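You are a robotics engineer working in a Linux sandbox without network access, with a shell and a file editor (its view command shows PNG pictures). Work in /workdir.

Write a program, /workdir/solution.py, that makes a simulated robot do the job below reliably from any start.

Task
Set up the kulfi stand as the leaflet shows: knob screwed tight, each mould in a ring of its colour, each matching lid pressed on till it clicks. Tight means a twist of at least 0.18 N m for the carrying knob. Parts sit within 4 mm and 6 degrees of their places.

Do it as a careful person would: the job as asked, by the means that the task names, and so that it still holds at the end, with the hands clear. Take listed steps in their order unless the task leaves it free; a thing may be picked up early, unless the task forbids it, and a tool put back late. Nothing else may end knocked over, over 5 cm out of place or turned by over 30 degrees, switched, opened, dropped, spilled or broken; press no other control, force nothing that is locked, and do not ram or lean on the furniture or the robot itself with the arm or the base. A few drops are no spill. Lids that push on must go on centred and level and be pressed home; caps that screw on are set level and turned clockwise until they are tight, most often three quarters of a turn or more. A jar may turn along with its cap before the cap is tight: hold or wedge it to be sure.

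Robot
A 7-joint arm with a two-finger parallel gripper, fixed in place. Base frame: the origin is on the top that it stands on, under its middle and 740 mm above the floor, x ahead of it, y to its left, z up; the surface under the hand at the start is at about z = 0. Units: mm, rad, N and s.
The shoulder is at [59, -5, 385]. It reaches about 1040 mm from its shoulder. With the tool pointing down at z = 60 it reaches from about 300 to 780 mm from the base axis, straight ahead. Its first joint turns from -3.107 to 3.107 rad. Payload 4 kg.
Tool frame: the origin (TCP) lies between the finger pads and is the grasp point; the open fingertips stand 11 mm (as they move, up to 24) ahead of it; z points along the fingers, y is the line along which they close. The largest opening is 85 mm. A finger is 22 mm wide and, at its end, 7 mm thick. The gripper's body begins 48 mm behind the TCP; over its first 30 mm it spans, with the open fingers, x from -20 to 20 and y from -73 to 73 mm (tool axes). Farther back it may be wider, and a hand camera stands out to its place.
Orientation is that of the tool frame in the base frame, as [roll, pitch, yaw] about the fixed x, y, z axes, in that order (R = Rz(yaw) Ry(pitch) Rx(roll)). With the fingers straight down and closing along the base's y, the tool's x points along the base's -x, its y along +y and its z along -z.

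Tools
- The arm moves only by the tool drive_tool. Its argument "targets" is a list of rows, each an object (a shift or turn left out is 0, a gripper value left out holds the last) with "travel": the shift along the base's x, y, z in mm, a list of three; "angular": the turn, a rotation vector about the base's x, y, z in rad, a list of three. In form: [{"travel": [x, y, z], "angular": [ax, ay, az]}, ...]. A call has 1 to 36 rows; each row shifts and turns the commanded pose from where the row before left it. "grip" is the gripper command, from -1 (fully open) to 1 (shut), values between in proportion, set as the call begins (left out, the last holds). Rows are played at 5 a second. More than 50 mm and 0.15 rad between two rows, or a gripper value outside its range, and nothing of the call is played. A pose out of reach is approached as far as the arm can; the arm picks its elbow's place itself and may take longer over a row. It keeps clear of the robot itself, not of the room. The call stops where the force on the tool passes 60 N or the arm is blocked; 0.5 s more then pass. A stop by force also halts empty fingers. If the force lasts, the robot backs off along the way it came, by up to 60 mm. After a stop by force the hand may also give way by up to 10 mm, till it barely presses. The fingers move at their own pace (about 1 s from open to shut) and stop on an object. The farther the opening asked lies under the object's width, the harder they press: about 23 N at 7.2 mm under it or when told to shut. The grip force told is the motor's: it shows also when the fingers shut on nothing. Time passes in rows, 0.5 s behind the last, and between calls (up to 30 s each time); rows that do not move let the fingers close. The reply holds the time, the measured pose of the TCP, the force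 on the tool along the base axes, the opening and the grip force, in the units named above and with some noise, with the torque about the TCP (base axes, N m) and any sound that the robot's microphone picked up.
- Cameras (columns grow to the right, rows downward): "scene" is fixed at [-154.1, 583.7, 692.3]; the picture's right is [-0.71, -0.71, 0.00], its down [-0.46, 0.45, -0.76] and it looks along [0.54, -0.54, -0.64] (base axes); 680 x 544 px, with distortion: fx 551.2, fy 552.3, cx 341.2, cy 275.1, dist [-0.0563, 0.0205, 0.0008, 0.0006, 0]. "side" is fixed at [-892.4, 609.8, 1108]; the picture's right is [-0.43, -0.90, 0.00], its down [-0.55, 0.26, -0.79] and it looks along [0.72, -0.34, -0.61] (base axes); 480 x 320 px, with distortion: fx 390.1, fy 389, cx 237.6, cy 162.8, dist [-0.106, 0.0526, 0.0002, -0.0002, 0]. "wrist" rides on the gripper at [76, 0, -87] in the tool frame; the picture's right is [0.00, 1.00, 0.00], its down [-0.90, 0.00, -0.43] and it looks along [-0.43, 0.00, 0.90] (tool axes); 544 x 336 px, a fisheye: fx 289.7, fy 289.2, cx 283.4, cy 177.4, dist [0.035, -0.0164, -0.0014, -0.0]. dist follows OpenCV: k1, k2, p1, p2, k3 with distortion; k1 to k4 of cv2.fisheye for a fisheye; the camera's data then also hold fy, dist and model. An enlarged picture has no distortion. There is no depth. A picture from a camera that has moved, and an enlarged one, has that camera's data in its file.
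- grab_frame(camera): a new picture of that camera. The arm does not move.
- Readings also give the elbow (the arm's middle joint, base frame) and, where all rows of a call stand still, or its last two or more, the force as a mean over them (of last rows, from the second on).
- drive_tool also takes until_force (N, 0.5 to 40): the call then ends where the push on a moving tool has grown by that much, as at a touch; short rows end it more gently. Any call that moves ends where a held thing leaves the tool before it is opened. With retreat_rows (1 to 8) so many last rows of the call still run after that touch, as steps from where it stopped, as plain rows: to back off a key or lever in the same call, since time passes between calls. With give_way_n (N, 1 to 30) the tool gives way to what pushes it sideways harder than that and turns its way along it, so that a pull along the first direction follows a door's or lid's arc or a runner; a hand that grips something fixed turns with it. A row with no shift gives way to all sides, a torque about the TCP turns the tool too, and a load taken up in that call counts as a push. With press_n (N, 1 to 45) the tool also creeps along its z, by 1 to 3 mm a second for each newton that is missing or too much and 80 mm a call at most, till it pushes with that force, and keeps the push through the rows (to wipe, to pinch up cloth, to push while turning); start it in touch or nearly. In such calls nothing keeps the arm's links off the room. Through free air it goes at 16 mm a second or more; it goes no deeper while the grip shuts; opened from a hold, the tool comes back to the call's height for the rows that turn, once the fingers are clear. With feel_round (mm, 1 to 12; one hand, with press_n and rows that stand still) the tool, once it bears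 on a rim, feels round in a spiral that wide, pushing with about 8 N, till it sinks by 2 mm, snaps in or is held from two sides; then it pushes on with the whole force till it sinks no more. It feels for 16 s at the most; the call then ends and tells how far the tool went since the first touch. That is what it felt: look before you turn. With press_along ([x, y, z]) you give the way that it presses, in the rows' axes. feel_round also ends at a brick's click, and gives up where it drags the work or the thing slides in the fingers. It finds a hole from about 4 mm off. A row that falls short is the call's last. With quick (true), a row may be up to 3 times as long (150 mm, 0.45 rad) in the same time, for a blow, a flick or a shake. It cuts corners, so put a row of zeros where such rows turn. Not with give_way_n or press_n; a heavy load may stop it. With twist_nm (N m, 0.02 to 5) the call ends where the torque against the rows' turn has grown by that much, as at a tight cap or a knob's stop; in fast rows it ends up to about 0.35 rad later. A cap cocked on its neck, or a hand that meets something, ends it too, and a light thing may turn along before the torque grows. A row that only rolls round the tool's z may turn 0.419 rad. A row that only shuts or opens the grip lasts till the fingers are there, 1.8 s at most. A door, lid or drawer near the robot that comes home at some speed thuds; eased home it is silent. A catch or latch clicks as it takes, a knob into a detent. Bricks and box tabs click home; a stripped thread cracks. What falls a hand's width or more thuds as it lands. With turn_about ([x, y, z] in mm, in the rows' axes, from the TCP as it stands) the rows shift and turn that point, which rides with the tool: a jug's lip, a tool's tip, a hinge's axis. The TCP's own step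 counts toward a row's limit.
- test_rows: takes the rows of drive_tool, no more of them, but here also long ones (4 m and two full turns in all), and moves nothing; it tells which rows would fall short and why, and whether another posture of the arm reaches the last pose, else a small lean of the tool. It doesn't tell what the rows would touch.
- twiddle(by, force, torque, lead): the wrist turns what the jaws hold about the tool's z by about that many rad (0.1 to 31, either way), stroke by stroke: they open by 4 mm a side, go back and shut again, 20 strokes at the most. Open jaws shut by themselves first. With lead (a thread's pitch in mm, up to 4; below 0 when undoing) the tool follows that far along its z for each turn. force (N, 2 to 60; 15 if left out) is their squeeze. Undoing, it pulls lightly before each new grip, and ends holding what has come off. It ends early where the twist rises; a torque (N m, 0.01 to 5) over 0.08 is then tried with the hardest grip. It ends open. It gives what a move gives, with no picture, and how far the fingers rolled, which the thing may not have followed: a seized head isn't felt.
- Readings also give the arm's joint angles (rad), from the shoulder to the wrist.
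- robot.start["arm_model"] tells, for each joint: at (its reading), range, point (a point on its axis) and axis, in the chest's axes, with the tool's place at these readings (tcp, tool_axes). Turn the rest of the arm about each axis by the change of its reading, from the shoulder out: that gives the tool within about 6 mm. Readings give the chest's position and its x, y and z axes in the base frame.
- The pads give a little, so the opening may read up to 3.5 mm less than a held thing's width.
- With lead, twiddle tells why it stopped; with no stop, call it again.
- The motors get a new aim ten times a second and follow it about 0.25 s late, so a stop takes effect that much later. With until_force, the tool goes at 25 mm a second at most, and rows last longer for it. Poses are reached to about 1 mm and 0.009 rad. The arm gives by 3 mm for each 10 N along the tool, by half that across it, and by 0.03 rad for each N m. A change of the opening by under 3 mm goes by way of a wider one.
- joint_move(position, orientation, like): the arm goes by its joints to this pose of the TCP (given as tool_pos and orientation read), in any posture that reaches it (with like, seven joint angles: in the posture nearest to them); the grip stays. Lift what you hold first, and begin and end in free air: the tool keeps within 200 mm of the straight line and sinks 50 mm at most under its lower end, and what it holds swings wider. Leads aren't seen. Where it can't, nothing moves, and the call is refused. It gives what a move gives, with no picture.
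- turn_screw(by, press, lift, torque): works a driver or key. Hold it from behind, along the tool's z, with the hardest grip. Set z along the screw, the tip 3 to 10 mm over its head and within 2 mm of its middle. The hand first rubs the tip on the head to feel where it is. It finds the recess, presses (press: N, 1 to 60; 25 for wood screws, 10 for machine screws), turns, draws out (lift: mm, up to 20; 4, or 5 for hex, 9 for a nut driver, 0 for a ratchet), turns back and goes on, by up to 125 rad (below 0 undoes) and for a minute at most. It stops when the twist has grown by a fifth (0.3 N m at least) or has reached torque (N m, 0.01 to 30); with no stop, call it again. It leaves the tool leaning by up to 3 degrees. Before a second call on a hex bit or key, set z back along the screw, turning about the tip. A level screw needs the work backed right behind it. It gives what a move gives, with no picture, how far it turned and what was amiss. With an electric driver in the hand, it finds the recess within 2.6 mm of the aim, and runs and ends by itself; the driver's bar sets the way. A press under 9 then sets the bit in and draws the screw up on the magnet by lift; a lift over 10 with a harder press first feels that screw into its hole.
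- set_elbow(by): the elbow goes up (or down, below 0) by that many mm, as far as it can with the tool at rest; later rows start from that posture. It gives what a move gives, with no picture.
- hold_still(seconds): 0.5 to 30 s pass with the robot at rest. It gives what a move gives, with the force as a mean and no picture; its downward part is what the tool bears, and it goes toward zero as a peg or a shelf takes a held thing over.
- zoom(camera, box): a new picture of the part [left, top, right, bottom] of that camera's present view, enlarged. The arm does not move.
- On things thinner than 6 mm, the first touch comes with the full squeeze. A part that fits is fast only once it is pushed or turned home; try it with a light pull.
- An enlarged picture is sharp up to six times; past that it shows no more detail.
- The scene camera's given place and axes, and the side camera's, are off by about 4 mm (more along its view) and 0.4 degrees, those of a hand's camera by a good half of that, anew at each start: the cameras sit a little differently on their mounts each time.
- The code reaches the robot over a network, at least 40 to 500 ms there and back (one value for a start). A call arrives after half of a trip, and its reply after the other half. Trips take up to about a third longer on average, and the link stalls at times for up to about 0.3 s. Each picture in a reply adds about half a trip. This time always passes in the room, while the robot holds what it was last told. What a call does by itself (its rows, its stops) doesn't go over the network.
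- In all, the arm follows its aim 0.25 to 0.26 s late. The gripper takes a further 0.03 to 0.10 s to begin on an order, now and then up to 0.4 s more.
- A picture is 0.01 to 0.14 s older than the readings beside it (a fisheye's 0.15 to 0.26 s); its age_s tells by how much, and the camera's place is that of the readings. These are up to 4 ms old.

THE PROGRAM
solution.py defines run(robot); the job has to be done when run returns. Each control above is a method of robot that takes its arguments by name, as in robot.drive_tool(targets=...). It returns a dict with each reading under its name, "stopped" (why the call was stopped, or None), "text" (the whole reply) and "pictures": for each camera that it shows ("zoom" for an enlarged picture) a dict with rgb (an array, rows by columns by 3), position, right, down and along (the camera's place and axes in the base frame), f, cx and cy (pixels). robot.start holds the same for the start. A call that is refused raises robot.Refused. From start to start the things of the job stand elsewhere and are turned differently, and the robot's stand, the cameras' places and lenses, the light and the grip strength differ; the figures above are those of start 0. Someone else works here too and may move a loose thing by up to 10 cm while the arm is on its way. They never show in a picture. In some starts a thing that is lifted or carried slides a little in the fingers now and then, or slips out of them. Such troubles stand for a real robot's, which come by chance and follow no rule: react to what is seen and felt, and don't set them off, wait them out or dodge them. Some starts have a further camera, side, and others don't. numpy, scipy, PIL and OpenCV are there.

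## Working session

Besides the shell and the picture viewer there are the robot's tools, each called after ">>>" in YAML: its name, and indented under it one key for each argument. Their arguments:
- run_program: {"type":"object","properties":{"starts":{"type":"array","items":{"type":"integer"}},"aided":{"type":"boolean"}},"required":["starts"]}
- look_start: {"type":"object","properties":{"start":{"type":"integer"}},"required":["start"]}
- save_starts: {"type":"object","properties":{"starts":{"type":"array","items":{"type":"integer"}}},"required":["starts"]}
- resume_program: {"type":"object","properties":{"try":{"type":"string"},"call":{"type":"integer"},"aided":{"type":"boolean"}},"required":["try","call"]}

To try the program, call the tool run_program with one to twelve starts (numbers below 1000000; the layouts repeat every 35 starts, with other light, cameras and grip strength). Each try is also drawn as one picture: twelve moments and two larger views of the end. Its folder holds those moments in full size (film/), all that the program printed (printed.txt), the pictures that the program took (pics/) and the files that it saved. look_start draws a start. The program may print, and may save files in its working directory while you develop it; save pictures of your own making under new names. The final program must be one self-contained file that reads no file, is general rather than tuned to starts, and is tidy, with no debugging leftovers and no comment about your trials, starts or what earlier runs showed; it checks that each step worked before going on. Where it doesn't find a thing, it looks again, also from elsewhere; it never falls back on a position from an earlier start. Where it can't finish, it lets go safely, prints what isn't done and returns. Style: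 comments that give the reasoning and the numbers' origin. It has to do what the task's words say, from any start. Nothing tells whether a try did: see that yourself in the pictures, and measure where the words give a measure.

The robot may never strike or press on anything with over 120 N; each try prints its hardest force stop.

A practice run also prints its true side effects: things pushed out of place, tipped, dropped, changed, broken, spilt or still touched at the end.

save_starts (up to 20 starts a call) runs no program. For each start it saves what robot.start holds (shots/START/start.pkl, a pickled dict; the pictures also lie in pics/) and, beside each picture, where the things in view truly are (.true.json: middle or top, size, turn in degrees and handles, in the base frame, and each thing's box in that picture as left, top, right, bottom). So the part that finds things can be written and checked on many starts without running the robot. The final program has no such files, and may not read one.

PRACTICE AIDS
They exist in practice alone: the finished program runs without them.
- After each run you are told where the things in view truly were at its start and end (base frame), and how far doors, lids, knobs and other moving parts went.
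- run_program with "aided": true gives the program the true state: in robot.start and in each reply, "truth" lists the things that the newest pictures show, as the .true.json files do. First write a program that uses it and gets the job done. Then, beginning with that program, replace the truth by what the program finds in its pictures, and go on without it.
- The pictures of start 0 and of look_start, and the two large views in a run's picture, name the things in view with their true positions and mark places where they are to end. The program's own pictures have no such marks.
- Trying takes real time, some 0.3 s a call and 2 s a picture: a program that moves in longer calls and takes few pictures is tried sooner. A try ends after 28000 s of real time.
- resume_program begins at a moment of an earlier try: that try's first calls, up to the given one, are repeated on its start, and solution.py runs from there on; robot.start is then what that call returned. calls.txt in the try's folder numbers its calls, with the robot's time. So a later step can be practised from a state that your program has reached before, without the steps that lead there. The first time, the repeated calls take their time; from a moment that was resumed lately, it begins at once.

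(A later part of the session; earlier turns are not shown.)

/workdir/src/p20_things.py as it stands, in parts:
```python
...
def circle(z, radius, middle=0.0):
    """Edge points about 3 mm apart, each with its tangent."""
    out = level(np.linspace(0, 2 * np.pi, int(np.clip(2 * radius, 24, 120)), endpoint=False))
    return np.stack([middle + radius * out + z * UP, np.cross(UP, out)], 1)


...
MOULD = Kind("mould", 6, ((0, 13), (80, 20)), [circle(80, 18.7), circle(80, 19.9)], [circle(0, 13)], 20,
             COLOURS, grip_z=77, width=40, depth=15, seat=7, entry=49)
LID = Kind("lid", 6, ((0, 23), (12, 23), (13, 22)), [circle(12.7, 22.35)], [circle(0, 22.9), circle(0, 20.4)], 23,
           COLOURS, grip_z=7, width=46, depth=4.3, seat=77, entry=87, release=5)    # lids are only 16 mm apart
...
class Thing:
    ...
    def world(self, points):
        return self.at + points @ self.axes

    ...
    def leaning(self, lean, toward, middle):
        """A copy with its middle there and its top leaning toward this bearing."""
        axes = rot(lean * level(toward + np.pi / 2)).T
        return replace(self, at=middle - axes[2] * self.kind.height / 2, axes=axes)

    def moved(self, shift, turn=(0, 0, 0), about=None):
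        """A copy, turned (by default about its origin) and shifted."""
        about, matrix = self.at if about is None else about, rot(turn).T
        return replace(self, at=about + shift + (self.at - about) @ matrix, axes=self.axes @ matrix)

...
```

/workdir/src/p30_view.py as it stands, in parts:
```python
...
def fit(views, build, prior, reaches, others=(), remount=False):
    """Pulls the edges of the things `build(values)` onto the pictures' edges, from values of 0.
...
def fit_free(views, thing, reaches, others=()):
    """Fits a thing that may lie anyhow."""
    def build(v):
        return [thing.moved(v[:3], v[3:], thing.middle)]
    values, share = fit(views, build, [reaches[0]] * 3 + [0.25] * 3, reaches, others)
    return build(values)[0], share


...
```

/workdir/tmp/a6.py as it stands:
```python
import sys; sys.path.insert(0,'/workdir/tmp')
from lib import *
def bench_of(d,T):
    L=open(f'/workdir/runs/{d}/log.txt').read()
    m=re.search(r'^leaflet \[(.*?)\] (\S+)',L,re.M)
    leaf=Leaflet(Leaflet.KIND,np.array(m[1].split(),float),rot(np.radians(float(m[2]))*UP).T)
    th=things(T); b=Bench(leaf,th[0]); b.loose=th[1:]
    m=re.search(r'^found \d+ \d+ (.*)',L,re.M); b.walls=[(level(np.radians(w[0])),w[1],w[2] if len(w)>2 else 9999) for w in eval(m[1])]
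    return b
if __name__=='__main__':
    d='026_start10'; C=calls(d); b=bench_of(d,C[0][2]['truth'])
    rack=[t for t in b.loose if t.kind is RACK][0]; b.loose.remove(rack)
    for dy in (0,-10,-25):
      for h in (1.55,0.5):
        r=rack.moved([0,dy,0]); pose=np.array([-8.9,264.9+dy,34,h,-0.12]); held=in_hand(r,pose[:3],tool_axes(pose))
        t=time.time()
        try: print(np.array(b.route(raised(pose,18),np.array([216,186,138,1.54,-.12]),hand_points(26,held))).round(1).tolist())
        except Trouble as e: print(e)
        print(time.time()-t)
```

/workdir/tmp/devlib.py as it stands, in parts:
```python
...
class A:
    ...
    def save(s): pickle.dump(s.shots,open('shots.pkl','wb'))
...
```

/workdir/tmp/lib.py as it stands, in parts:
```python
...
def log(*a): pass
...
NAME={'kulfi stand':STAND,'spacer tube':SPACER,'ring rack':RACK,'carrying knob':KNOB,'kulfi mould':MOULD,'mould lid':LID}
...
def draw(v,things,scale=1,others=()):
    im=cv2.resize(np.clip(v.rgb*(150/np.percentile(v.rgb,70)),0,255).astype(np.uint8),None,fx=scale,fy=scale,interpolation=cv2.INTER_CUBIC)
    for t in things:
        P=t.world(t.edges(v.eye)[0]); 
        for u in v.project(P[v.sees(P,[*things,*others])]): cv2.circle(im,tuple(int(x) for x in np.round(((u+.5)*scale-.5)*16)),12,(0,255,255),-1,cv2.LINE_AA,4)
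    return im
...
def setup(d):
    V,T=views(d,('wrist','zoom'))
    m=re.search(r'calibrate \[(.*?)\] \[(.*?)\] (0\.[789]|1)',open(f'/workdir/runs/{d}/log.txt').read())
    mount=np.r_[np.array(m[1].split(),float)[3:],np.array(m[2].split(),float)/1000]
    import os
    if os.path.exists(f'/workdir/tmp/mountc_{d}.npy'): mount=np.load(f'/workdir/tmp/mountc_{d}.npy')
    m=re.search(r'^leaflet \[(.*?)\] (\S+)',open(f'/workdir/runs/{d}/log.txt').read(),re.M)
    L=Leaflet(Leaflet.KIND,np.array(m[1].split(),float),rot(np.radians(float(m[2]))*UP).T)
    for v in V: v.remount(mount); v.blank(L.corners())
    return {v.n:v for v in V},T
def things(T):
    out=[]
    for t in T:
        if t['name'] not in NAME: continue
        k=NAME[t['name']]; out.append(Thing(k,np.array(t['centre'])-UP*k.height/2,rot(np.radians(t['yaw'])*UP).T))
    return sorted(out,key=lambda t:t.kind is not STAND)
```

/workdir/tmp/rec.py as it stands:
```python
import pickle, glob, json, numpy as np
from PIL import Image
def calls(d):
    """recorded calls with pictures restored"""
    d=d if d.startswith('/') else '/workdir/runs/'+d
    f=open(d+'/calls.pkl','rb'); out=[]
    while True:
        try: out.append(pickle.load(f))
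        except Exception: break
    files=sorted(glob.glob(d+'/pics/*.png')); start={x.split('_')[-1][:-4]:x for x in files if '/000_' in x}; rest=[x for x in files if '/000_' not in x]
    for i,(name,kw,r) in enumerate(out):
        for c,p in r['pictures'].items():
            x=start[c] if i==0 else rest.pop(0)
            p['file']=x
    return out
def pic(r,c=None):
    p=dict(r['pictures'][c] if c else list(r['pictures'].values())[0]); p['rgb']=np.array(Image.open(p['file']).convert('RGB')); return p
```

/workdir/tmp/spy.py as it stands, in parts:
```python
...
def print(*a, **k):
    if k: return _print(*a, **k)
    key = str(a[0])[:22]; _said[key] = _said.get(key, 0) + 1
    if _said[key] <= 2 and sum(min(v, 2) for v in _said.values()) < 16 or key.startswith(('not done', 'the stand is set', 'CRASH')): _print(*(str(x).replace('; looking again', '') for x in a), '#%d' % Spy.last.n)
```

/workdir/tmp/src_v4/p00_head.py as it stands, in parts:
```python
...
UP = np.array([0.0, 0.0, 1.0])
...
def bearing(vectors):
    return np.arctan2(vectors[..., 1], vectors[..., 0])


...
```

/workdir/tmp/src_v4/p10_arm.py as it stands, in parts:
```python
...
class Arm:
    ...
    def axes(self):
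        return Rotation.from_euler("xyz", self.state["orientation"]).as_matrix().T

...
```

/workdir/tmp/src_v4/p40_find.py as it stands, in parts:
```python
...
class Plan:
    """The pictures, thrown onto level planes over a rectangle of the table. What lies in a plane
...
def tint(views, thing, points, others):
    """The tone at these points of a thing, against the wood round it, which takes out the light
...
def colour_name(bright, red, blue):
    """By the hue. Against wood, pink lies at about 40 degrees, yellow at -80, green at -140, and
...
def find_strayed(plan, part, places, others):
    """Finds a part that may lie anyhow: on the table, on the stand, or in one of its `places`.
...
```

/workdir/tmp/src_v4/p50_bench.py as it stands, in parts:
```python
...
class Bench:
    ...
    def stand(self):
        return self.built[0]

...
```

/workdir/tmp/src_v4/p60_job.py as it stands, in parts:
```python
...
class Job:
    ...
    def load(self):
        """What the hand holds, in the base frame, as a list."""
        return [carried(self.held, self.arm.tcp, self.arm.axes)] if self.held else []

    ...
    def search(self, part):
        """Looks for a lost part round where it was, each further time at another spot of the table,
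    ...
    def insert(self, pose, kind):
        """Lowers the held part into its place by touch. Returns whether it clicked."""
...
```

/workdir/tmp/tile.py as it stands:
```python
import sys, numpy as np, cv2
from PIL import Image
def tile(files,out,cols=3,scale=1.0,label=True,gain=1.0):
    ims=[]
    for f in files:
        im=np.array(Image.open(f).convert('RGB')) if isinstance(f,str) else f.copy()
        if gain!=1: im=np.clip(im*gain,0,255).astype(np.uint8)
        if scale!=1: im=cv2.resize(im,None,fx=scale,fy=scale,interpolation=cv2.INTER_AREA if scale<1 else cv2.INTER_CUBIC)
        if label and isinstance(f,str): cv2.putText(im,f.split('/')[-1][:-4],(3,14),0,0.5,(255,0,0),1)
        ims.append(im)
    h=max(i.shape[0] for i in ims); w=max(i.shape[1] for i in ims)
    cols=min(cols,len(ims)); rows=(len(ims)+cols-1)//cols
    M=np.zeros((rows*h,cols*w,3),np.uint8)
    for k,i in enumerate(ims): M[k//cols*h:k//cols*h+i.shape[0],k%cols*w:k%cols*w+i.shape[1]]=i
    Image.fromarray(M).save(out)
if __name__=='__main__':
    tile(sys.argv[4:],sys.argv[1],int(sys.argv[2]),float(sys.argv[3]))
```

```bash
cd /workdir/tmp
python3 - <<'E'
s=open('lib.py').read()
s=s.replace("    if os.path.exists(f'/workdir/tmp/mountc_{d}.npy'): mount=np.load(f'/workdir/tmp/mountc_{d}.npy')\n","""    if not os.path.exists(f'/workdir/tmp/mountc_{d}.npy') and d<'031':
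        L=open(f'/workdir/runs/{d}/log.txt').read(); m=re.search(r'^calibrate \\[(.*?)\\] \\[(.*?)\\] (0\\.[789]|1)',L,re.M); D={v.n:v for v in V}
        W=[D[int(n)] for n in re.findall(r'^#(\\d+) zoom',L[:m.start()],re.M)[-3:]]; stand=things(W[-1].truth)[0]; stand.at[2]=0
        x,s=fit(W,lambda v:[stand.moved([v[0],v[1],0],v[2]*UP)],[8,8,.1,3,3,3,.005,.005,.005],(20,10,6,3,1.5,1,.7),remount=True); np.save(f'/workdir/tmp/mountc_{d}.npy',x[3:])
    if d<'031': mount=np.load(f'/workdir/tmp/mountc_{d}.npy')
""")
open('lib.py','w').write(s)
E
cd ../runs; for d in 02[4-9]_* 030_*; do n=$(grep -c "^search" $d/log.txt); [ $n -gt 0 ] && echo -n "$d:$n "; done; echo; grep -h -A0 "^   close" 02[4-9]_*/log.txt 030_*/log.txt | sed -E "s/array|np.float64//g; s/([0-9]\.[0-9]{2})[0-9]+/\1/g; s/'//g; s/ +/ /g; s/, foot_top.*//" | cut -c1-170
```

```text
024_start0:10 024_start32:12 025_start27:1 026_start5:2 027_start1:1 027_start4:10 027_start9:10 029_start19:9 030_start25:2 030_start28:16 030_start30:1 030_start31:2 
 close (([383.33, 4.14, 57.06]), ([0.87, 0.43, 0.24]), (0.46), ([-20.7, -7.9, 7.1], {centre: [404.0, 12.0, 50.0], yaw: 164.0, tilt: 11
--
 close (([431.04, 39.79, 94.72]), ([-0.6 , -0.75, -0.28]), (0.44), ([13.0, -32.2, 47.7], {centre: [418.0, 72.0, 47.0], yaw: -59.0, tilt: 0
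--
 close (([396.43, 32.53, 129.23]), ([-0.16, -0.03, -0.99]), (0.47), ([-7.6, 20.5, 79.2], {centre: [404.0, 12.0, 50.0], yaw: 164.0, tilt: 11
--
 close (([417.39, 7.54, 94.6 ]), ([-0.14, 0.04, -0.99]), (0.45), ([13.4, -4.5, 44.6], {centre: [404.0, 12.0, 50.0], yaw: 164.0, tilt: 11
--
 close (([383.59, 4.22, 54.66]), ([0.86, 0.42, 0.29]), (0.43), ([-20.4, -7.8, 4.7], {centre: [404.0, 12.0, 50.0], yaw: 164.0, tilt: 11
--
 close (([418.37, 32.6 , 32.92]), ([-0.44, -0.9 , 0.04]), (0.48), ([14.4, 20.6, -17.1], {centre: [404.0, 12.0, 50.0], yaw: 164.0, tilt: 11
--
 close (([261.43, -55.44, 84.94]), ([-0.01, 0.01, 1. ]), (0.94), ([0.4, 0.6, -0.1], {centre: [261.0, -56.0, 85.0], yaw: 20.0, tilt: 0
--
 close (([261.37, -55.18, 84.77]), ([0.01, 0.01, 1. ]), (0.91), ([0.4, 0.8, -0.2], {centre: [261.0, -56.0, 85.0], yaw: 20.0, tilt: 0
--
 close (([261.57, -55.31, 84.7 ]), ([-0. , 0.01, 1. ]), (0.94), ([0.6, 0.7, -0.3], {centre: [261.0, -56.0, 85.0], yaw: 20.0, tilt: 0
--
 close (([261.41, -55.26, 84.69]), ([-0. , 0.02, 1. ]), (0.92), ([0.4, 0.7, -0.3], {centre: [261.0, -56.0, 85.0], yaw: 20.0, tilt: 0
--
 close (([261.33, -55.18, 84.7 ]), ([-0. , 0.02, 1. ]), (0.93), ([0.3, 0.8, -0.3], {centre: [261.0, -56.0, 85.0], yaw: 20.0, tilt: 0
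--
 close (([261.35, -55.4 , 84.18]), ([-0.01, -0.01, 1. ]), (0.92), ([0.3, 0.6, -0.8], {centre: [261.0, -56.0, 85.0], yaw: 20.0, tilt: 0
--
 close (([261.5 , -55.28, 84.47]), ([-0. , 0.02, 1. ]), (0.93), ([0.5, 0.7, -0.5], {centre: [261.0, -56.0, 85.0], yaw: 20.0, tilt: 0
--
 close (([261.55, -55.28, 84.57]), ([0. , 0.02, 1. ]), (0.93), ([0.5, 0.7, -0.4], {centre: [261.0, -56.0, 85.0], yaw: 20.0, tilt: 0
--
 close (([261.39, -55.31, 84.66]), ([-0.01, 0.02, 1. ]), (0.90), ([0.4, 0.7, -0.3], {centre: [261.0, -56.0, 85.0], yaw: 20.0, tilt: 0
--
 close (([261.49, -55.25, 84.73]), ([-0. , 0.01, 1. ]), (0.93), ([0.5, 0.7, -0.3], {centre: [261.0, -56.0, 85.0], yaw: 20.0, tilt: 0
--
 close (([261.33, -55.42, 84.63]), ([-0.01, 0. , 1. ]), (0.95), ([0.3, 0.6, -0.4], {centre: [261.0, -56.0, 85.0], yaw: 20.0, tilt: 0
--
 close (([261.5 , -55.31, 84.52]), ([-0. , 0.01, 1. ]), (0.95), ([0.5, 0.7, -0.5], {centre: [261.0, -56.0, 85.0], yaw: 20.0, tilt: 0
--
 close (([ 276.59, -274.32, 18.48]), ([-0.01, 0.01, 1. ]), (0.75), ([-0.4, 0.7, 0.5], {centre: [277.0, -275.0, 18.0], yaw: 94.0, tilt: 0
--
 close (([420.61, 215.95, 16.48]), ([0.87, 0.49, 0.09]), (0.69), ([0.6, 1.0, -0.5], {centre: [420.0, 215.0, 17.0], yaw: 120.0, tilt: 85
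--
 close (([ 449.62, -237.79, 17.11]), ([-0.99, -0.12, 0.09]), (0.69), ([0.6, 1.2, 0.1], {centre: [449.0, -239.0, 17.0], yaw: 85.0, tilt: 85
--
 close (([463.55, -84.15, 46.64]), ([ 0.01, -0.01, 1. ]), (0.79), ([-0.5, -0.2, -0.4], {centre: [464.0, -84.0, 47.0], yaw: 171.0, tilt: 0
--
 close (([ 737.04, -338.27, 40.24]), ([-0.01, -0. , 1. ]), (0.75), ([-1.0, 0.7, 0.2], {centre: [738.0, -339.0, 40.0], yaw: 67.0, tilt: 0
--
 close (([ 736.93, -338.2 , 40.61]), ([-0., -0., 1.]), (0.85), ([-1.1, 0.8, 0.6], {centre: [738.0, -339.0, 40.0], yaw: 67.0, tilt: 0
--
 close (([ 736.69, -338.14, 40.37]), ([-0., -0., 1.]), (0.79), ([-1.3, 0.9, 0.4], {centre: [738.0, -339.0, 40.0], yaw: 67.0, tilt: 0
--
 close (([ 736.84, -338.31, 40.56]), ([0., 0., 1.]), (0.78), ([-1.2, 0.7, 0.6], {centre: [738.0, -339.0, 40.0], yaw: 67.0, tilt: 0
--
 close (([ 736.93, -338.41, 40.09]), ([-0., -0., 1.]), (0.86), ([-1.1, 0.6, 0.1], {centre: [738.0, -339.0, 40.0], yaw: 67.0, tilt: 0
--
 close (([ 736.68, -338.21, 40.26]), ([ 0.01, -0. , 1. ]), (0.87), ([-1.3, 0.8, 0.3], {centre: [738.0, -339.0, 40.0], yaw: 67.0, tilt: 0
--
 close (([ 736.67, -338.38, 40.52]), ([ 0., -0., 1.]), (0.86), ([-1.3, 0.6, 0.5], {centre: [738.0, -339.0, 40.0], yaw: 67.0, tilt: 0
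--
 close (([ 736.93, -338.36, 40.46]), ([-0., -0., 1.]), (0.81), ([-1.1, 0.6, 0.5], {centre: [738.0, -339.0, 40.0], yaw: 67.0, tilt: 0
--
 close (([ 736.9 , -338.58, 40.07]), ([0., 0., 1.]), (0.85), ([-1.1, 0.4, 0.1], {centre: [738.0, -339.0, 40.0], yaw: 67.0, tilt: 0
--
 close (([ 736.86, -338.46, 40.27]), ([-0., -0., 1.]), (0.78), ([-1.1, 0.5, 0.3], {centre: [738.0, -339.0, 40.0], yaw: 67.0, tilt: 0
--
 close (([ 647.35, -368.34, 40.81]), ([-0.01, -0. , 1. ]), (0.80), ([-0.7, 0.7, 0.8], {centre: [648.0, -369.0, 40.0], yaw: 166.0, tilt: 0
--
 close (([ 647.45, -368.39, 40.68]), ([-0., 0., 1.]), (0.76), ([-0.5, 0.6, 0.7], {centre: [648.0, -369.0, 40.0], yaw: 166.0, tilt: 0
--
 close (([ 647.22, -368.23, 40.62]), ([-0., 0., 1.]), (0.86), ([-0.8, 0.8, 0.6], {centre: [648.0, -369.0, 40.0], yaw: 166.0, tilt: 0
--
 close (([ 647.42, -368.28, 40.61]), ([-0., 0., 1.]), (0.81), ([-0.6, 0.7, 0.6], {centre: [648.0, -369.0, 40.0], yaw: 166.0, tilt: 0
--
 close (([ 647.37, -368.33, 40.35]), ([-0., 0., 1.]), (0.89), ([-0.6, 0.7, 0.4], {centre: [648.0, -369.0, 40.0], yaw: 166.0, tilt: 0
--
 close (([ 647.24, -368.35, 41.01]), ([-0., 0., 1.]), (0.88), ([-0.8, 0.6, 1.0], {centre: [648.0, -369.0, 40.0], yaw: 166.0, tilt: 0
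--
 close (([ 647.34, -368.21, 41.05]), ([-0., -0., 1.]), (0.89), ([-0.7, 0.8, 1.0], {centre: [648.0, -369.0, 40.0], yaw: 166.0, tilt: 0
--
 close (([ 647.36, -368.27, 40.98]), ([-0.01, 0. , 1. ]), (0.78), ([-0.6, 0.7, 1.0], {centre: [648.0, -369.0, 40.0], yaw: 166.0, tilt: 0
--
 close (([ 647.29, -368.2 , 41.02]), ([-0., 0., 1.]), (0.90), ([-0.7, 0.8, 1.0], {centre: [648.0, -369.0, 40.0], yaw: 166.0, tilt: 0
--
 close (([ 647.48, -368.31, 40.36]), ([-0.01, -0. , 1. ]), (0.79), ([-0.5, 0.7, 0.4], {centre: [648.0, -369.0, 40.0], yaw: 166.0, tilt: 0
--
 close (([789.97, 97.65, 20.16]), ([-0.01, -0.01, 1. ]), (0.84), ([-1.0, -0.3, 2.2], {centre: [791.0, 98.0, 18.0], yaw: -52.0, tilt: 0
--
 close (([789.89, 97.3 , 19.47]), ([0.02, 0.03, 1. ]), (0.84), ([-1.1, -0.7, 1.5], {centre: [791.0, 98.0, 18.0], yaw: -52.0, tilt: 0
--
 close (([790.39, 98.01, 18.34]), ([-0.01, -0. , 1. ]), (0.72), ([-0.6, 0.0, 0.3], {centre: [791.0, 98.0, 18.0], yaw: -52.0, tilt: 0
--
 close (([790.02, 97.79, 19.31]), ([-0.01, -0.01, 1. ]), (0.83), ([-1.0, -0.2, 1.3], {centre: [791.0, 98.0, 18.0], yaw: -52.0, tilt: 0
--
 close (([790.13, 97.97, 18.88]), ([-0., -0., 1.]), (0.78), ([-0.9, -0.0, 0.9], {centre: [791.0, 98.0, 18.0], yaw: -52.0, tilt: 0
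--
 close (([790.25, 97.87, 18.68]), ([-0.01, -0. , 1. ]), (0.89), ([-0.8, -0.1, 0.7], {centre: [791.0, 98.0, 18.0], yaw: -52.0, tilt: 0
--
 close (([790.41, 97.66, 19.42]), ([-0.02, -0. , 1. ]), (0.71), ([-0.6, -0.3, 1.4], {centre: [791.0, 98.0, 18.0], yaw: -52.0, tilt: 0
--
 close (([789.53, 97.05, 20.29]), ([0.03, 0.05, 1. ]), (0.84), ([-1.5, -1.0, 2.3], {centre: [791.0, 98.0, 18.0], yaw: -52.0, tilt: 0
--
 close (([790.22, 98.02, 18.98]), ([-0. , -0.01, 1. ]), (0.83), ([-0.8, 0.0, 1.0], {centre: [791.0, 98.0, 18.0], yaw: -52.0, tilt: 0
--
 close (([308.07, 141.53, 14.25]), ([0., 0., 1.]), (0.86), ([0.1, -0.5, -0.8, -0.4], {centre: [308.0, 142.0, 15.0], yaw: -34.0, tilt: 0
--
 close (([439.54, -22.38, 47.02]), ([0., 0., 1.]), (0.79), ([0.5, -0.4, 0.0], {centre: [439.0, -22.0, 47.0], yaw: -147.0, tilt: 0
--
 close (([249.18, 229.92, 14.14]), ([0., 0., 1.]), (0.73), ([0.2, -0.1, -0.9, -0.1], {centre: [249.0, 230.0, 15.0], yaw: -21.0, tilt: 0
--
 close (([510.71, -75.74, 9.39]), ([-0.05, 0.13, -0.99]), (0.61), ([-0.3, 1.3, 2.4], {centre: [511.0, -77.0, 7.0], yaw: 76.0, tilt: 180
--
 close (([422.34, -48.73, 33.82]), ([ 0.13, -0.97, 0.19]), (0.53), ([-44.7, -13.7, -50.2], {centre: [467.0, -35.0, 84.0], yaw: 130.0, tilt: 0
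--
 close (([ 533.55, -254.33, 7.34]), ([-0.01, 0.01, 1. ]), (0.95), ([0.6, -0.3, 0.3], {centre: [533.0, -254.0, 7.0], yaw: 76.0, tilt: 0
--
 close None
--
 close (([469.34, -78.12, 57.76]), ([-0.98, 0.18, 0.05]), (0.47), ([2.3, -43.1, -26.2], {centre: [467.0, -35.0, 84.0], yaw: 130.0, tilt: 0
--
 close (([ 445.53, -115.47, 58.48]), ([-0.66, 0.71, 0.23]), (0.53), ([58.5, -8.5, -25.5], {centre: [387.0, -107.0, 84.0], yaw: 130.0, tilt: 0
--
 close (([418.89, -88.44, 49.91]), ([-1. , 0.06, -0.05]), (0.55), ([31.9, 18.6, -34.1], {centre: [387.0, -107.0, 84.0], yaw: 130.0, tilt: 0
--
 close (([ 440.86, -115.51, 62.33]), ([-0.18, 0.96, 0.21]), (0.52), ([53.9, -8.5, -21.7], {centre: [387.0, -107.0, 84.0], yaw: 130.0, tilt: 0
--
 close (([ 430.67, -112.61, 79.27]), ([-0.2 , -0.98, 0.08]), (0.55), ([43.7, -5.6, -4.7], {centre: [387.0, -107.0, 84.0], yaw: 130.0, tilt: 0
--
 close (([447.36, -95.06, 113.76]), ([ 0.06, -1. , 0.03]), (0.50), ([60.4, 11.9, 29.8], {centre: [387.0, -107.0, 84.0], yaw: 130.0, tilt: 0
--
 close (([616.73, -93.2 , 6.41]), ([-0.16, 0.02, -0.99]), (0.77), ([0.7, -0.2, -0.6], {centre: [616.0, -93.0, 7.0], yaw: 42.0, tilt: 180
--
 close (([ 448.54, -126.92, 97.44]), ([-0.54, 0.84, 0.12]), (0.37), ([61.5, -19.9, 13.4], {centre: [387.0, -107.0, 84.0], yaw: 130.0, tilt: 0
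--
 close (([ 508.76, -278.6 , 6.43]), ([ 0.01, -0.01, -1. ]), (0.82), ([0.8, -0.6, -0.6], {centre: [508.0, -278.0, 7.0], yaw: 59.0, tilt: 180
--
 close (([ 421.87, -269.98, 22.17]), ([-0.78, -0.63, -0. ]), (0.85), ([0.9, 0.0, -0.8], {centre: [421.0, -270.0, 23.0], yaw: 129.0, tilt: 90
--
 close (([444.4 , -98.79, 94.52]), ([ 0.52, -0.82, -0.22]), (0.54), ([57.4, 8.2, 10.5], {centre: [387.0, -107.0, 84.0], yaw: 130.0, tilt: 0
--
 close (([ 823.34, -161.04, 39.8 ]), ([-0.01, 0. , 1. ]), (0.91), ([-0.7, -0.0, -0.2], {centre: [824.0, -161.0, 40.0], yaw: 166.0, tilt: 0
--
 close (([ 449.55, -111.68, 49.23]), ([-0.02, -0.18, 0.98]), (0.78), ([0.6, -0.7, 0.2], {centre: [449.0, -111.0, 49.0], yaw: 105.0, tilt: 11
--
 close (([ 690.52, -246.71, 7.1 ]), ([ 0.03, -0.02, 1. ]), (0.87), ([0.5, -0.7, 0.1], {centre: [690.0, -246.0, 7.0], yaw: 80.0, tilt: 0
```

```bash
cd /workdir/tmp && cat > a25.py <<'E'
import sys,os; sys.path.insert(0,'/workdir/tmp')
from a6 import *
import lib
def truth_things(W):
    tr={}
    for v in W:
        for t in v.truth: tr[(t['name'],tuple(np.round(np.array(t['centre'])/10)))]=t
    return [t for t in tr.values() if t['name'] in NAME]
def searches(d):
    V,T=setup(d); L=open(f'/workdir/runs/{d}/log.txt').read()
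    for m in re.finditer(r'^search (.*?) \[(.*?)\] ->',L,re.M):
        ns=[int(n) for n in re.findall(r'^#(\d+) grab_frame',L[:m.start()],re.M)[-3:]]
        yield m[1],np.array(m[2].split(),float),[V[n] for n in ns]
if __name__=='__main__':
  d='030_start28'
  for name,spot,W in searches(d):
    if name!='yellow lid': continue
    TT=truth_things(W); me=[t for t in TT if t['name']=='mould lid' and t['tilt']>20]
    O=things([t for t in TT if t not in me])
    for o in O:
        if o.kind in (MOULD,LID): o.colour=str(colour_name(*tint(W,o,o.world(circle(o.kind.height,0.55*o.kind.radius)[:,0]),[x for x in O if x is not o])))
    P=Plan(W,spot[:2]-330,spot[:2]+330,2); lib.log=lambda *a:print(' '.join(map(str,a))[:330])
    print(W[0].n,spot[:2],'true',[(t['centre'],t['tilt']) for t in me]); f,s=find_strayed(P,Thing(LID,spot,colour='yellow'),[],O)
E
python3 a25.py | sed 's/  */ /g; s/\. / /g; s/\.\]/]/g' | head -34
```

```text
413 [447.49 -94.75] true [([511.0, -77.0, 7.0], 180)]
 stained [509 -77 6] 1.42 | [509 -77 23] 1.40 | [515 -79 23] 1.29 | [513 -79 23] 1.27 | [511 -81 23] 1.27 | [513 -73 23] 1.26 | [507 -75 14] 1.26 | [513 -73 23] 1.24 | [511 -79 23] 1.23 | [505 -77 30] 1.16 | [507 -73 30] 1.12 | [507 -75 30] 1.08 |
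 guesses [503 -74 31] [ 1 0.1 -0 ] 0.47 66 | [503 -74 31] [-1 -0.1 0 ] 0.48 65 | [503 -76 30] [-0.8 0.5 0 ] 0.45 49 | [516 -78 23] [ 1 -0.1 0.1] 0.42 40 | [508 -80 21] [ 0.1 1 -0.2] 0.39 30 |
511 [599.03 -55.51] true [([616.0, -93.0, 7.0], 180)]
 stained [617 -96 6] 1.40 | [617 -94 23] 1.40 | [615 -92 23] 1.36 | [615 -96 23] 1.22 | [617 -96 23] 1.21 | [611 -94 23] 1.19 | [619 -94 23] 1.14 | [ 431 -116 72] 1.12 | [335 -14 30] 1.06 | [389 -4 72] 1.00 | [321 -10 23] 0.98 | [321 -10 23] 0.96 |
 guesses [393 -7 81] [-0.8 -0.5 0.1] 0.42 37 | [392 -6 80] [ 0.8 0.5 -0.1] 0.42 28 | [ 425 -117 64] [-0.7 -0.7 -0.1] 0.40 20 | [ 427 -116 66] [0.7 0.7 0.1] 0.41 16 | [618 -92 23] [0.8 0.5 0.1] 0.35 8 |
526 [739.92 10.56] true [([616.0, -93.0, 7.0], 180)]
 stained [618 -91 6] 1.61 | [624 -89 23] 1.53 | [624 -93 23] 1.51 | [622 -89 23] 1.47 | [620 -87 23] 1.37 | [618 -91 23] 1.31 | [618 -91 23] 1.26 | [464 -79 23] 0.91 | [470 -83 23] 0.90 | [480 -79 30] 0.87 | [478 -73 72] 0.84 | [460 19 111] 0.82 |
 guesses [473 -75 72] [-1 -0.2 0.1] 0.46 28 | [457 17 116] [1 0.1 0.1] 0.58 23 | [472 -76 71] [ 1 0.2 -0 ] 0.51 22 | [404 -10 63] [-0.3 -0.9 -0.3] 0.54 17 | [412 -9 70] [0.5 0.8 0.1] 0.56 17 |
541 [376.74 -92.62] true [([616.0, -93.0, 7.0], 180)]
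 stained [603 -99 23] 1.56 | [603 -97 23] 1.51 | [609 -93 23] 1.50 | [601 -95 23] 1.50 | [605 -93 23] 1.45 | [605 -93 23] 1.44 | [603 -93 23] 1.43 | [ 445 -117 72] 1.06 | [ 429 -109 72] 0.91 | [ 445 -113 30] 0.90 | [ 445 -113 30] 0.88 | [385 -7 30] 0.86 |
 guesses [ 442 -118 70] [ 0 -1 -0.1] 0.47 55 | [384 -9 32] [-0.5 0.8 0 ] 0.46 31 | [609 -97 20] [-0 -1 -0.2] 0.42 23 | [384 -8 32] [ 0.6 -0.8 -0.1] 0.46 22 |
555 [ 627.12 -375.2 ] true [([616.0, -93.0, 7.0], 180)]
 stained [617 -95 6] 1.72 | [617 -95 7] 1.72 | [ 613 -101 23] 1.71 | [ 613 -103 23] 1.71 | [ 613 -101 23] 1.70 | [ 615 -105 23] 1.66 | [ 613 -107 23] 1.65 | [ 449 -125 72] 1.48 | [ 449 -117 72] 1.46 | [ 455 -115 72] 1.37 | [ 457 -115 72] 1.37 | [ 465 -125 72] 1.32 |
 guesses [ 462 -119 61] [ 0.6 0.8 -0.3] 0.55 59 | [ 459 -113 74] [ 0.8 -0.6 0 ] 0.59 46 | [382 -51 71] [-1 -0.1 0 ] 0.49 35 | [ 449 -120 76] [ 0.5 -0.8 0.3] 0.51 31 | [ 458 -122 71] [-0.4 -0.9 0.2] 0.48 26 |
570 [425.37 -88.8 ] true [([616.0, -93.0, 7.0], 180)]
 stained [613 -93 6] 1.72 | [607 -93 23] 1.69 | [609 -93 23] 1.68 | [609 -91 23] 1.68 | [605 -93 23] 1.67 | [605 -93 23] 1.67 | [607 -93 23] 1.50 | [451 -97 14] 1.12 | [ 431 -113 72] 1.09 | [463 -85 23] 1.03 | [359 -19 23] 0.89 | [357 -19 30] 0.88 |
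 guesses [ 444 -117 53] [-0.5 0.9 -0 ] 0.47 48 | [ 439 -119 59] [-0.1 1 0 ] 0.45 42 | [606 -93 28] [-0.1 -1 -0.1] 0.46 38 | [ 433 -110 66] [0.6 0.8 0.1] 0.41 27 | [603 -92 24] [0 1 0] 0.40 21 |
585 [376.74 -92.62] true [([616.0, -93.0, 7.0], 180)]
 stained [615 -93 7] 1.53 | [609 -93 23] 1.49 | [607 -91 23] 1.44 | [603 -99 23] 1.43 | [603 -95 23] 1.42 | [605 -93 23] 1.40 | [605 -93 23] 1.37 | [ 445 -117 72] 1.06 | [ 429 -111 72] 0.96 | [385 -7 30] 0.96 | [ 443 -115 30] 0.95 | [ 429 -111 72] 0.89 |
 guesses [ 426 -109 58] [ 0.8 0.6 -0.1] 0.44 44 | [384 -8 33] [ 0.5 -0.8 -0 ] 0.50 30 | [ 438 -116 48] [0.4 0.9 0 ] 0.41 28 | [604 -94 29] [-0.1 1 0.1] 0.44 24 | [384 -8 32] [-0.5 0.8 0.1] 0.43 21 |
600 [ 432 -106.27] true [([616.0, -93.0, 7.0], 180)]
 stained [606 -90 23] 1.71 | [614 -92 6] 1.71 | [606 -92 23] 1.69 | [606 -94 23] 1.68 | [612 -92 23] 1.61 | [612 -92 23] 1.58 | [608 -92 23] 1.53 | [ 434 -114 72] 1.14 | [452 -96 14] 1.11 | [442 -94 111] 0.80 | [390 -4 111] 0.79 | [ 440 -112 111] 0.78 |
 guesses [447 -98 115] [ 0.6 -0.8 -0.1] 0.49 73 | [ 439 -108 109] [0.9 0.4 0.3] 0.48 63 | [442 -94 109] [ 0.9 -0.5 0 ] 0.47 59 | [ 428 -113 62] [-0.5 -0.9 0 ] 0.46 41 | [452 -96 16] [-0.1 0.2 1 ] 0.47 30 |
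615 [376.74 -92.62] true [([616.0, -93.0, 7.0], 180)]
 stained [615 -95 6] 1.53 | [603 -99 23] 1.51 | [607 -93 23] 1.50 | [607 -91 23] 1.45 | [605 -97 23] 1.45 | [607 -91 23] 1.44 | [603 -93 23] 1.40 | [ 435 -115 72] 1.04 | [ 435 -117 72] 0.97 | [ 429 -107 111] 0.92 | [385 -5 30] 0.90 | [385 -5 30] 0.86 |
 guesses [ 436 -119 61] [-0.1 1 0 ] 0.47 49 | [385 -9 31] [-0.5 0.8 -0 ] 0.46 33 | [ 607 -100 24] [-0.1 -1 0 ] 0.46 32 | [ 434 -118 67] [ 0.1 -1 0.1] 0.43 31 | [ 445 -114 25] [-0.4 -0.9 0 ] 0.42 18 |
639 [ 533.28 -252.62] true [([508.0, -278.0, 7.0], 180)]
 stained [ 509 -277 6] 1.29 | [ 511 -277 23] 1.26 | [ 511 -275 23] 1.22 | [ 509 -279 23] 1.21 | [ 455 -129 111] 1.18 | [357 15 23] 1.17 | [ 511 -279 23] 1.16 | [ 511 -277 23] 1.15 | [ 455 -121 72] 1.15 | [ 455 -129 111] 1.14 | [ 471 -121 72] 1.14 | [353 23 23] 1.13 |
 guesses [ 512 -277 24] [0.9 0.5 0.1] 0.46 55 | [ 452 -130 109] [ 0.9 -0.4 -0.2] 0.47 47 | [ 512 -277 21] [0.5 0.9 0.1] 0.44 47 | [ 458 -125 71] [ 0.9 -0.5 -0.2] 0.41 25 |
654 [ 627.12 -375.2 ] true [([508.0, -278.0, 7.0], 180)]
 stained [ 449 -125 72] 1.46 | [379 -47 72] 1.39 | [ 455 -115 72] 1.35 | [381 -47 72] 1.34 | [ 511 -279 23] 1.30 | [ 509 -279 23] 1.28 | [ 509 -279 23] 1.27 | [ 509 -277 6] 1.23 | [ 507 -277 23] 1.19 | [ 513 -281 7] 1.14 | [397 -77 111] 1.13 | [393 -81 111] 1.10 |
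 guesses [ 511 -282 21] [-0.6 -0.8 0.1] 0.48 65 | [ 512 -280 23] [ 0.1 0.9 -0.3] 0.44 52 | [382 -52 74] [-1 -0 -0] 0.56 50 | [ 460 -116 82] [-0.9 0.5 -0 ] 0.51 43 | [ 457 -117 58] [ 0.4 0.9 -0.3] 0.43 25 |
680 [ 426.56 -265.23] true [([421.0, -270.0, 23.0], 90)]
```

```bash
cd /workdir/tmp && cat > a26.py <<'E'
import sys,os; sys.path.insert(0,'/workdir/tmp')
from a25 import *
from PIL import Image
d='030_start28'; V,T=setup(d); L=open(f'/workdir/runs/{d}/log.txt').read(); ims=[]
for m in re.finditer(r'^   close \(array\(\[(.*?)\]\), array\(\[(.*?)\]\).*tilt.: (180|90)',L,re.M):
    W=[V[int(n)] for n in re.findall(r'^#(\d+) zoom',L[:m.start()],re.M)[-3:]]
    me=[t for t in truth_things(W) if t['name']=='mould lid' and t['tilt']>20][0]; ax=np.array(eval(m[2]))
    g=Thing(LID,np.zeros(3)).leaning(np.radians(me['tilt']),bearing(ax),np.array(me['centre']))
    f,s=fit_free(W,g,(3,1.5,1)); print(me['centre'],me['tilt'],f.middle,f.axes[2],s, [round(fit_free(W,g.moved(np.array([3,-3,0])),r)[1],2) for r in ((9,5,3,1.5,1),(5,3,1.5,1))])
    if len(ims)<6 and (len(ims)==0 or me['tilt']==90): ims+=[cv2.resize(draw(v,[f]),(400,400)) for v in W]
Image.fromarray(np.vstack([np.hstack(ims[:3]),np.hstack(ims[3:6])])).save('v.png')
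E
python3 a26.py
```

```text
[511.0, -77.0, 7.0] 180 [511.17 -77.37   6.34] [ 0. -0. -1.] 0.8267477203647416 [np.float64(0.83), np.float64(0.78)]
[616.0, -93.0, 7.0] 180 [616.71 -93.12   6.28] [ 0.02 -0.01 -1.  ] 0.8814589665653495 [np.float64(0.73), np.float64(0.75)]
[508.0, -278.0, 7.0] 180 [ 508.79 -278.54    6.52] [-0. -0. -1.] 0.8267477203647416 [np.float64(0.76), np.float64(0.75)]
[421.0, -270.0, 23.0] 90 [ 421.86 -269.93   22.33] [-0.78 -0.63 -0.  ] 0.8580441640378549 [np.float64(0.86), np.float64(0.86)]
```

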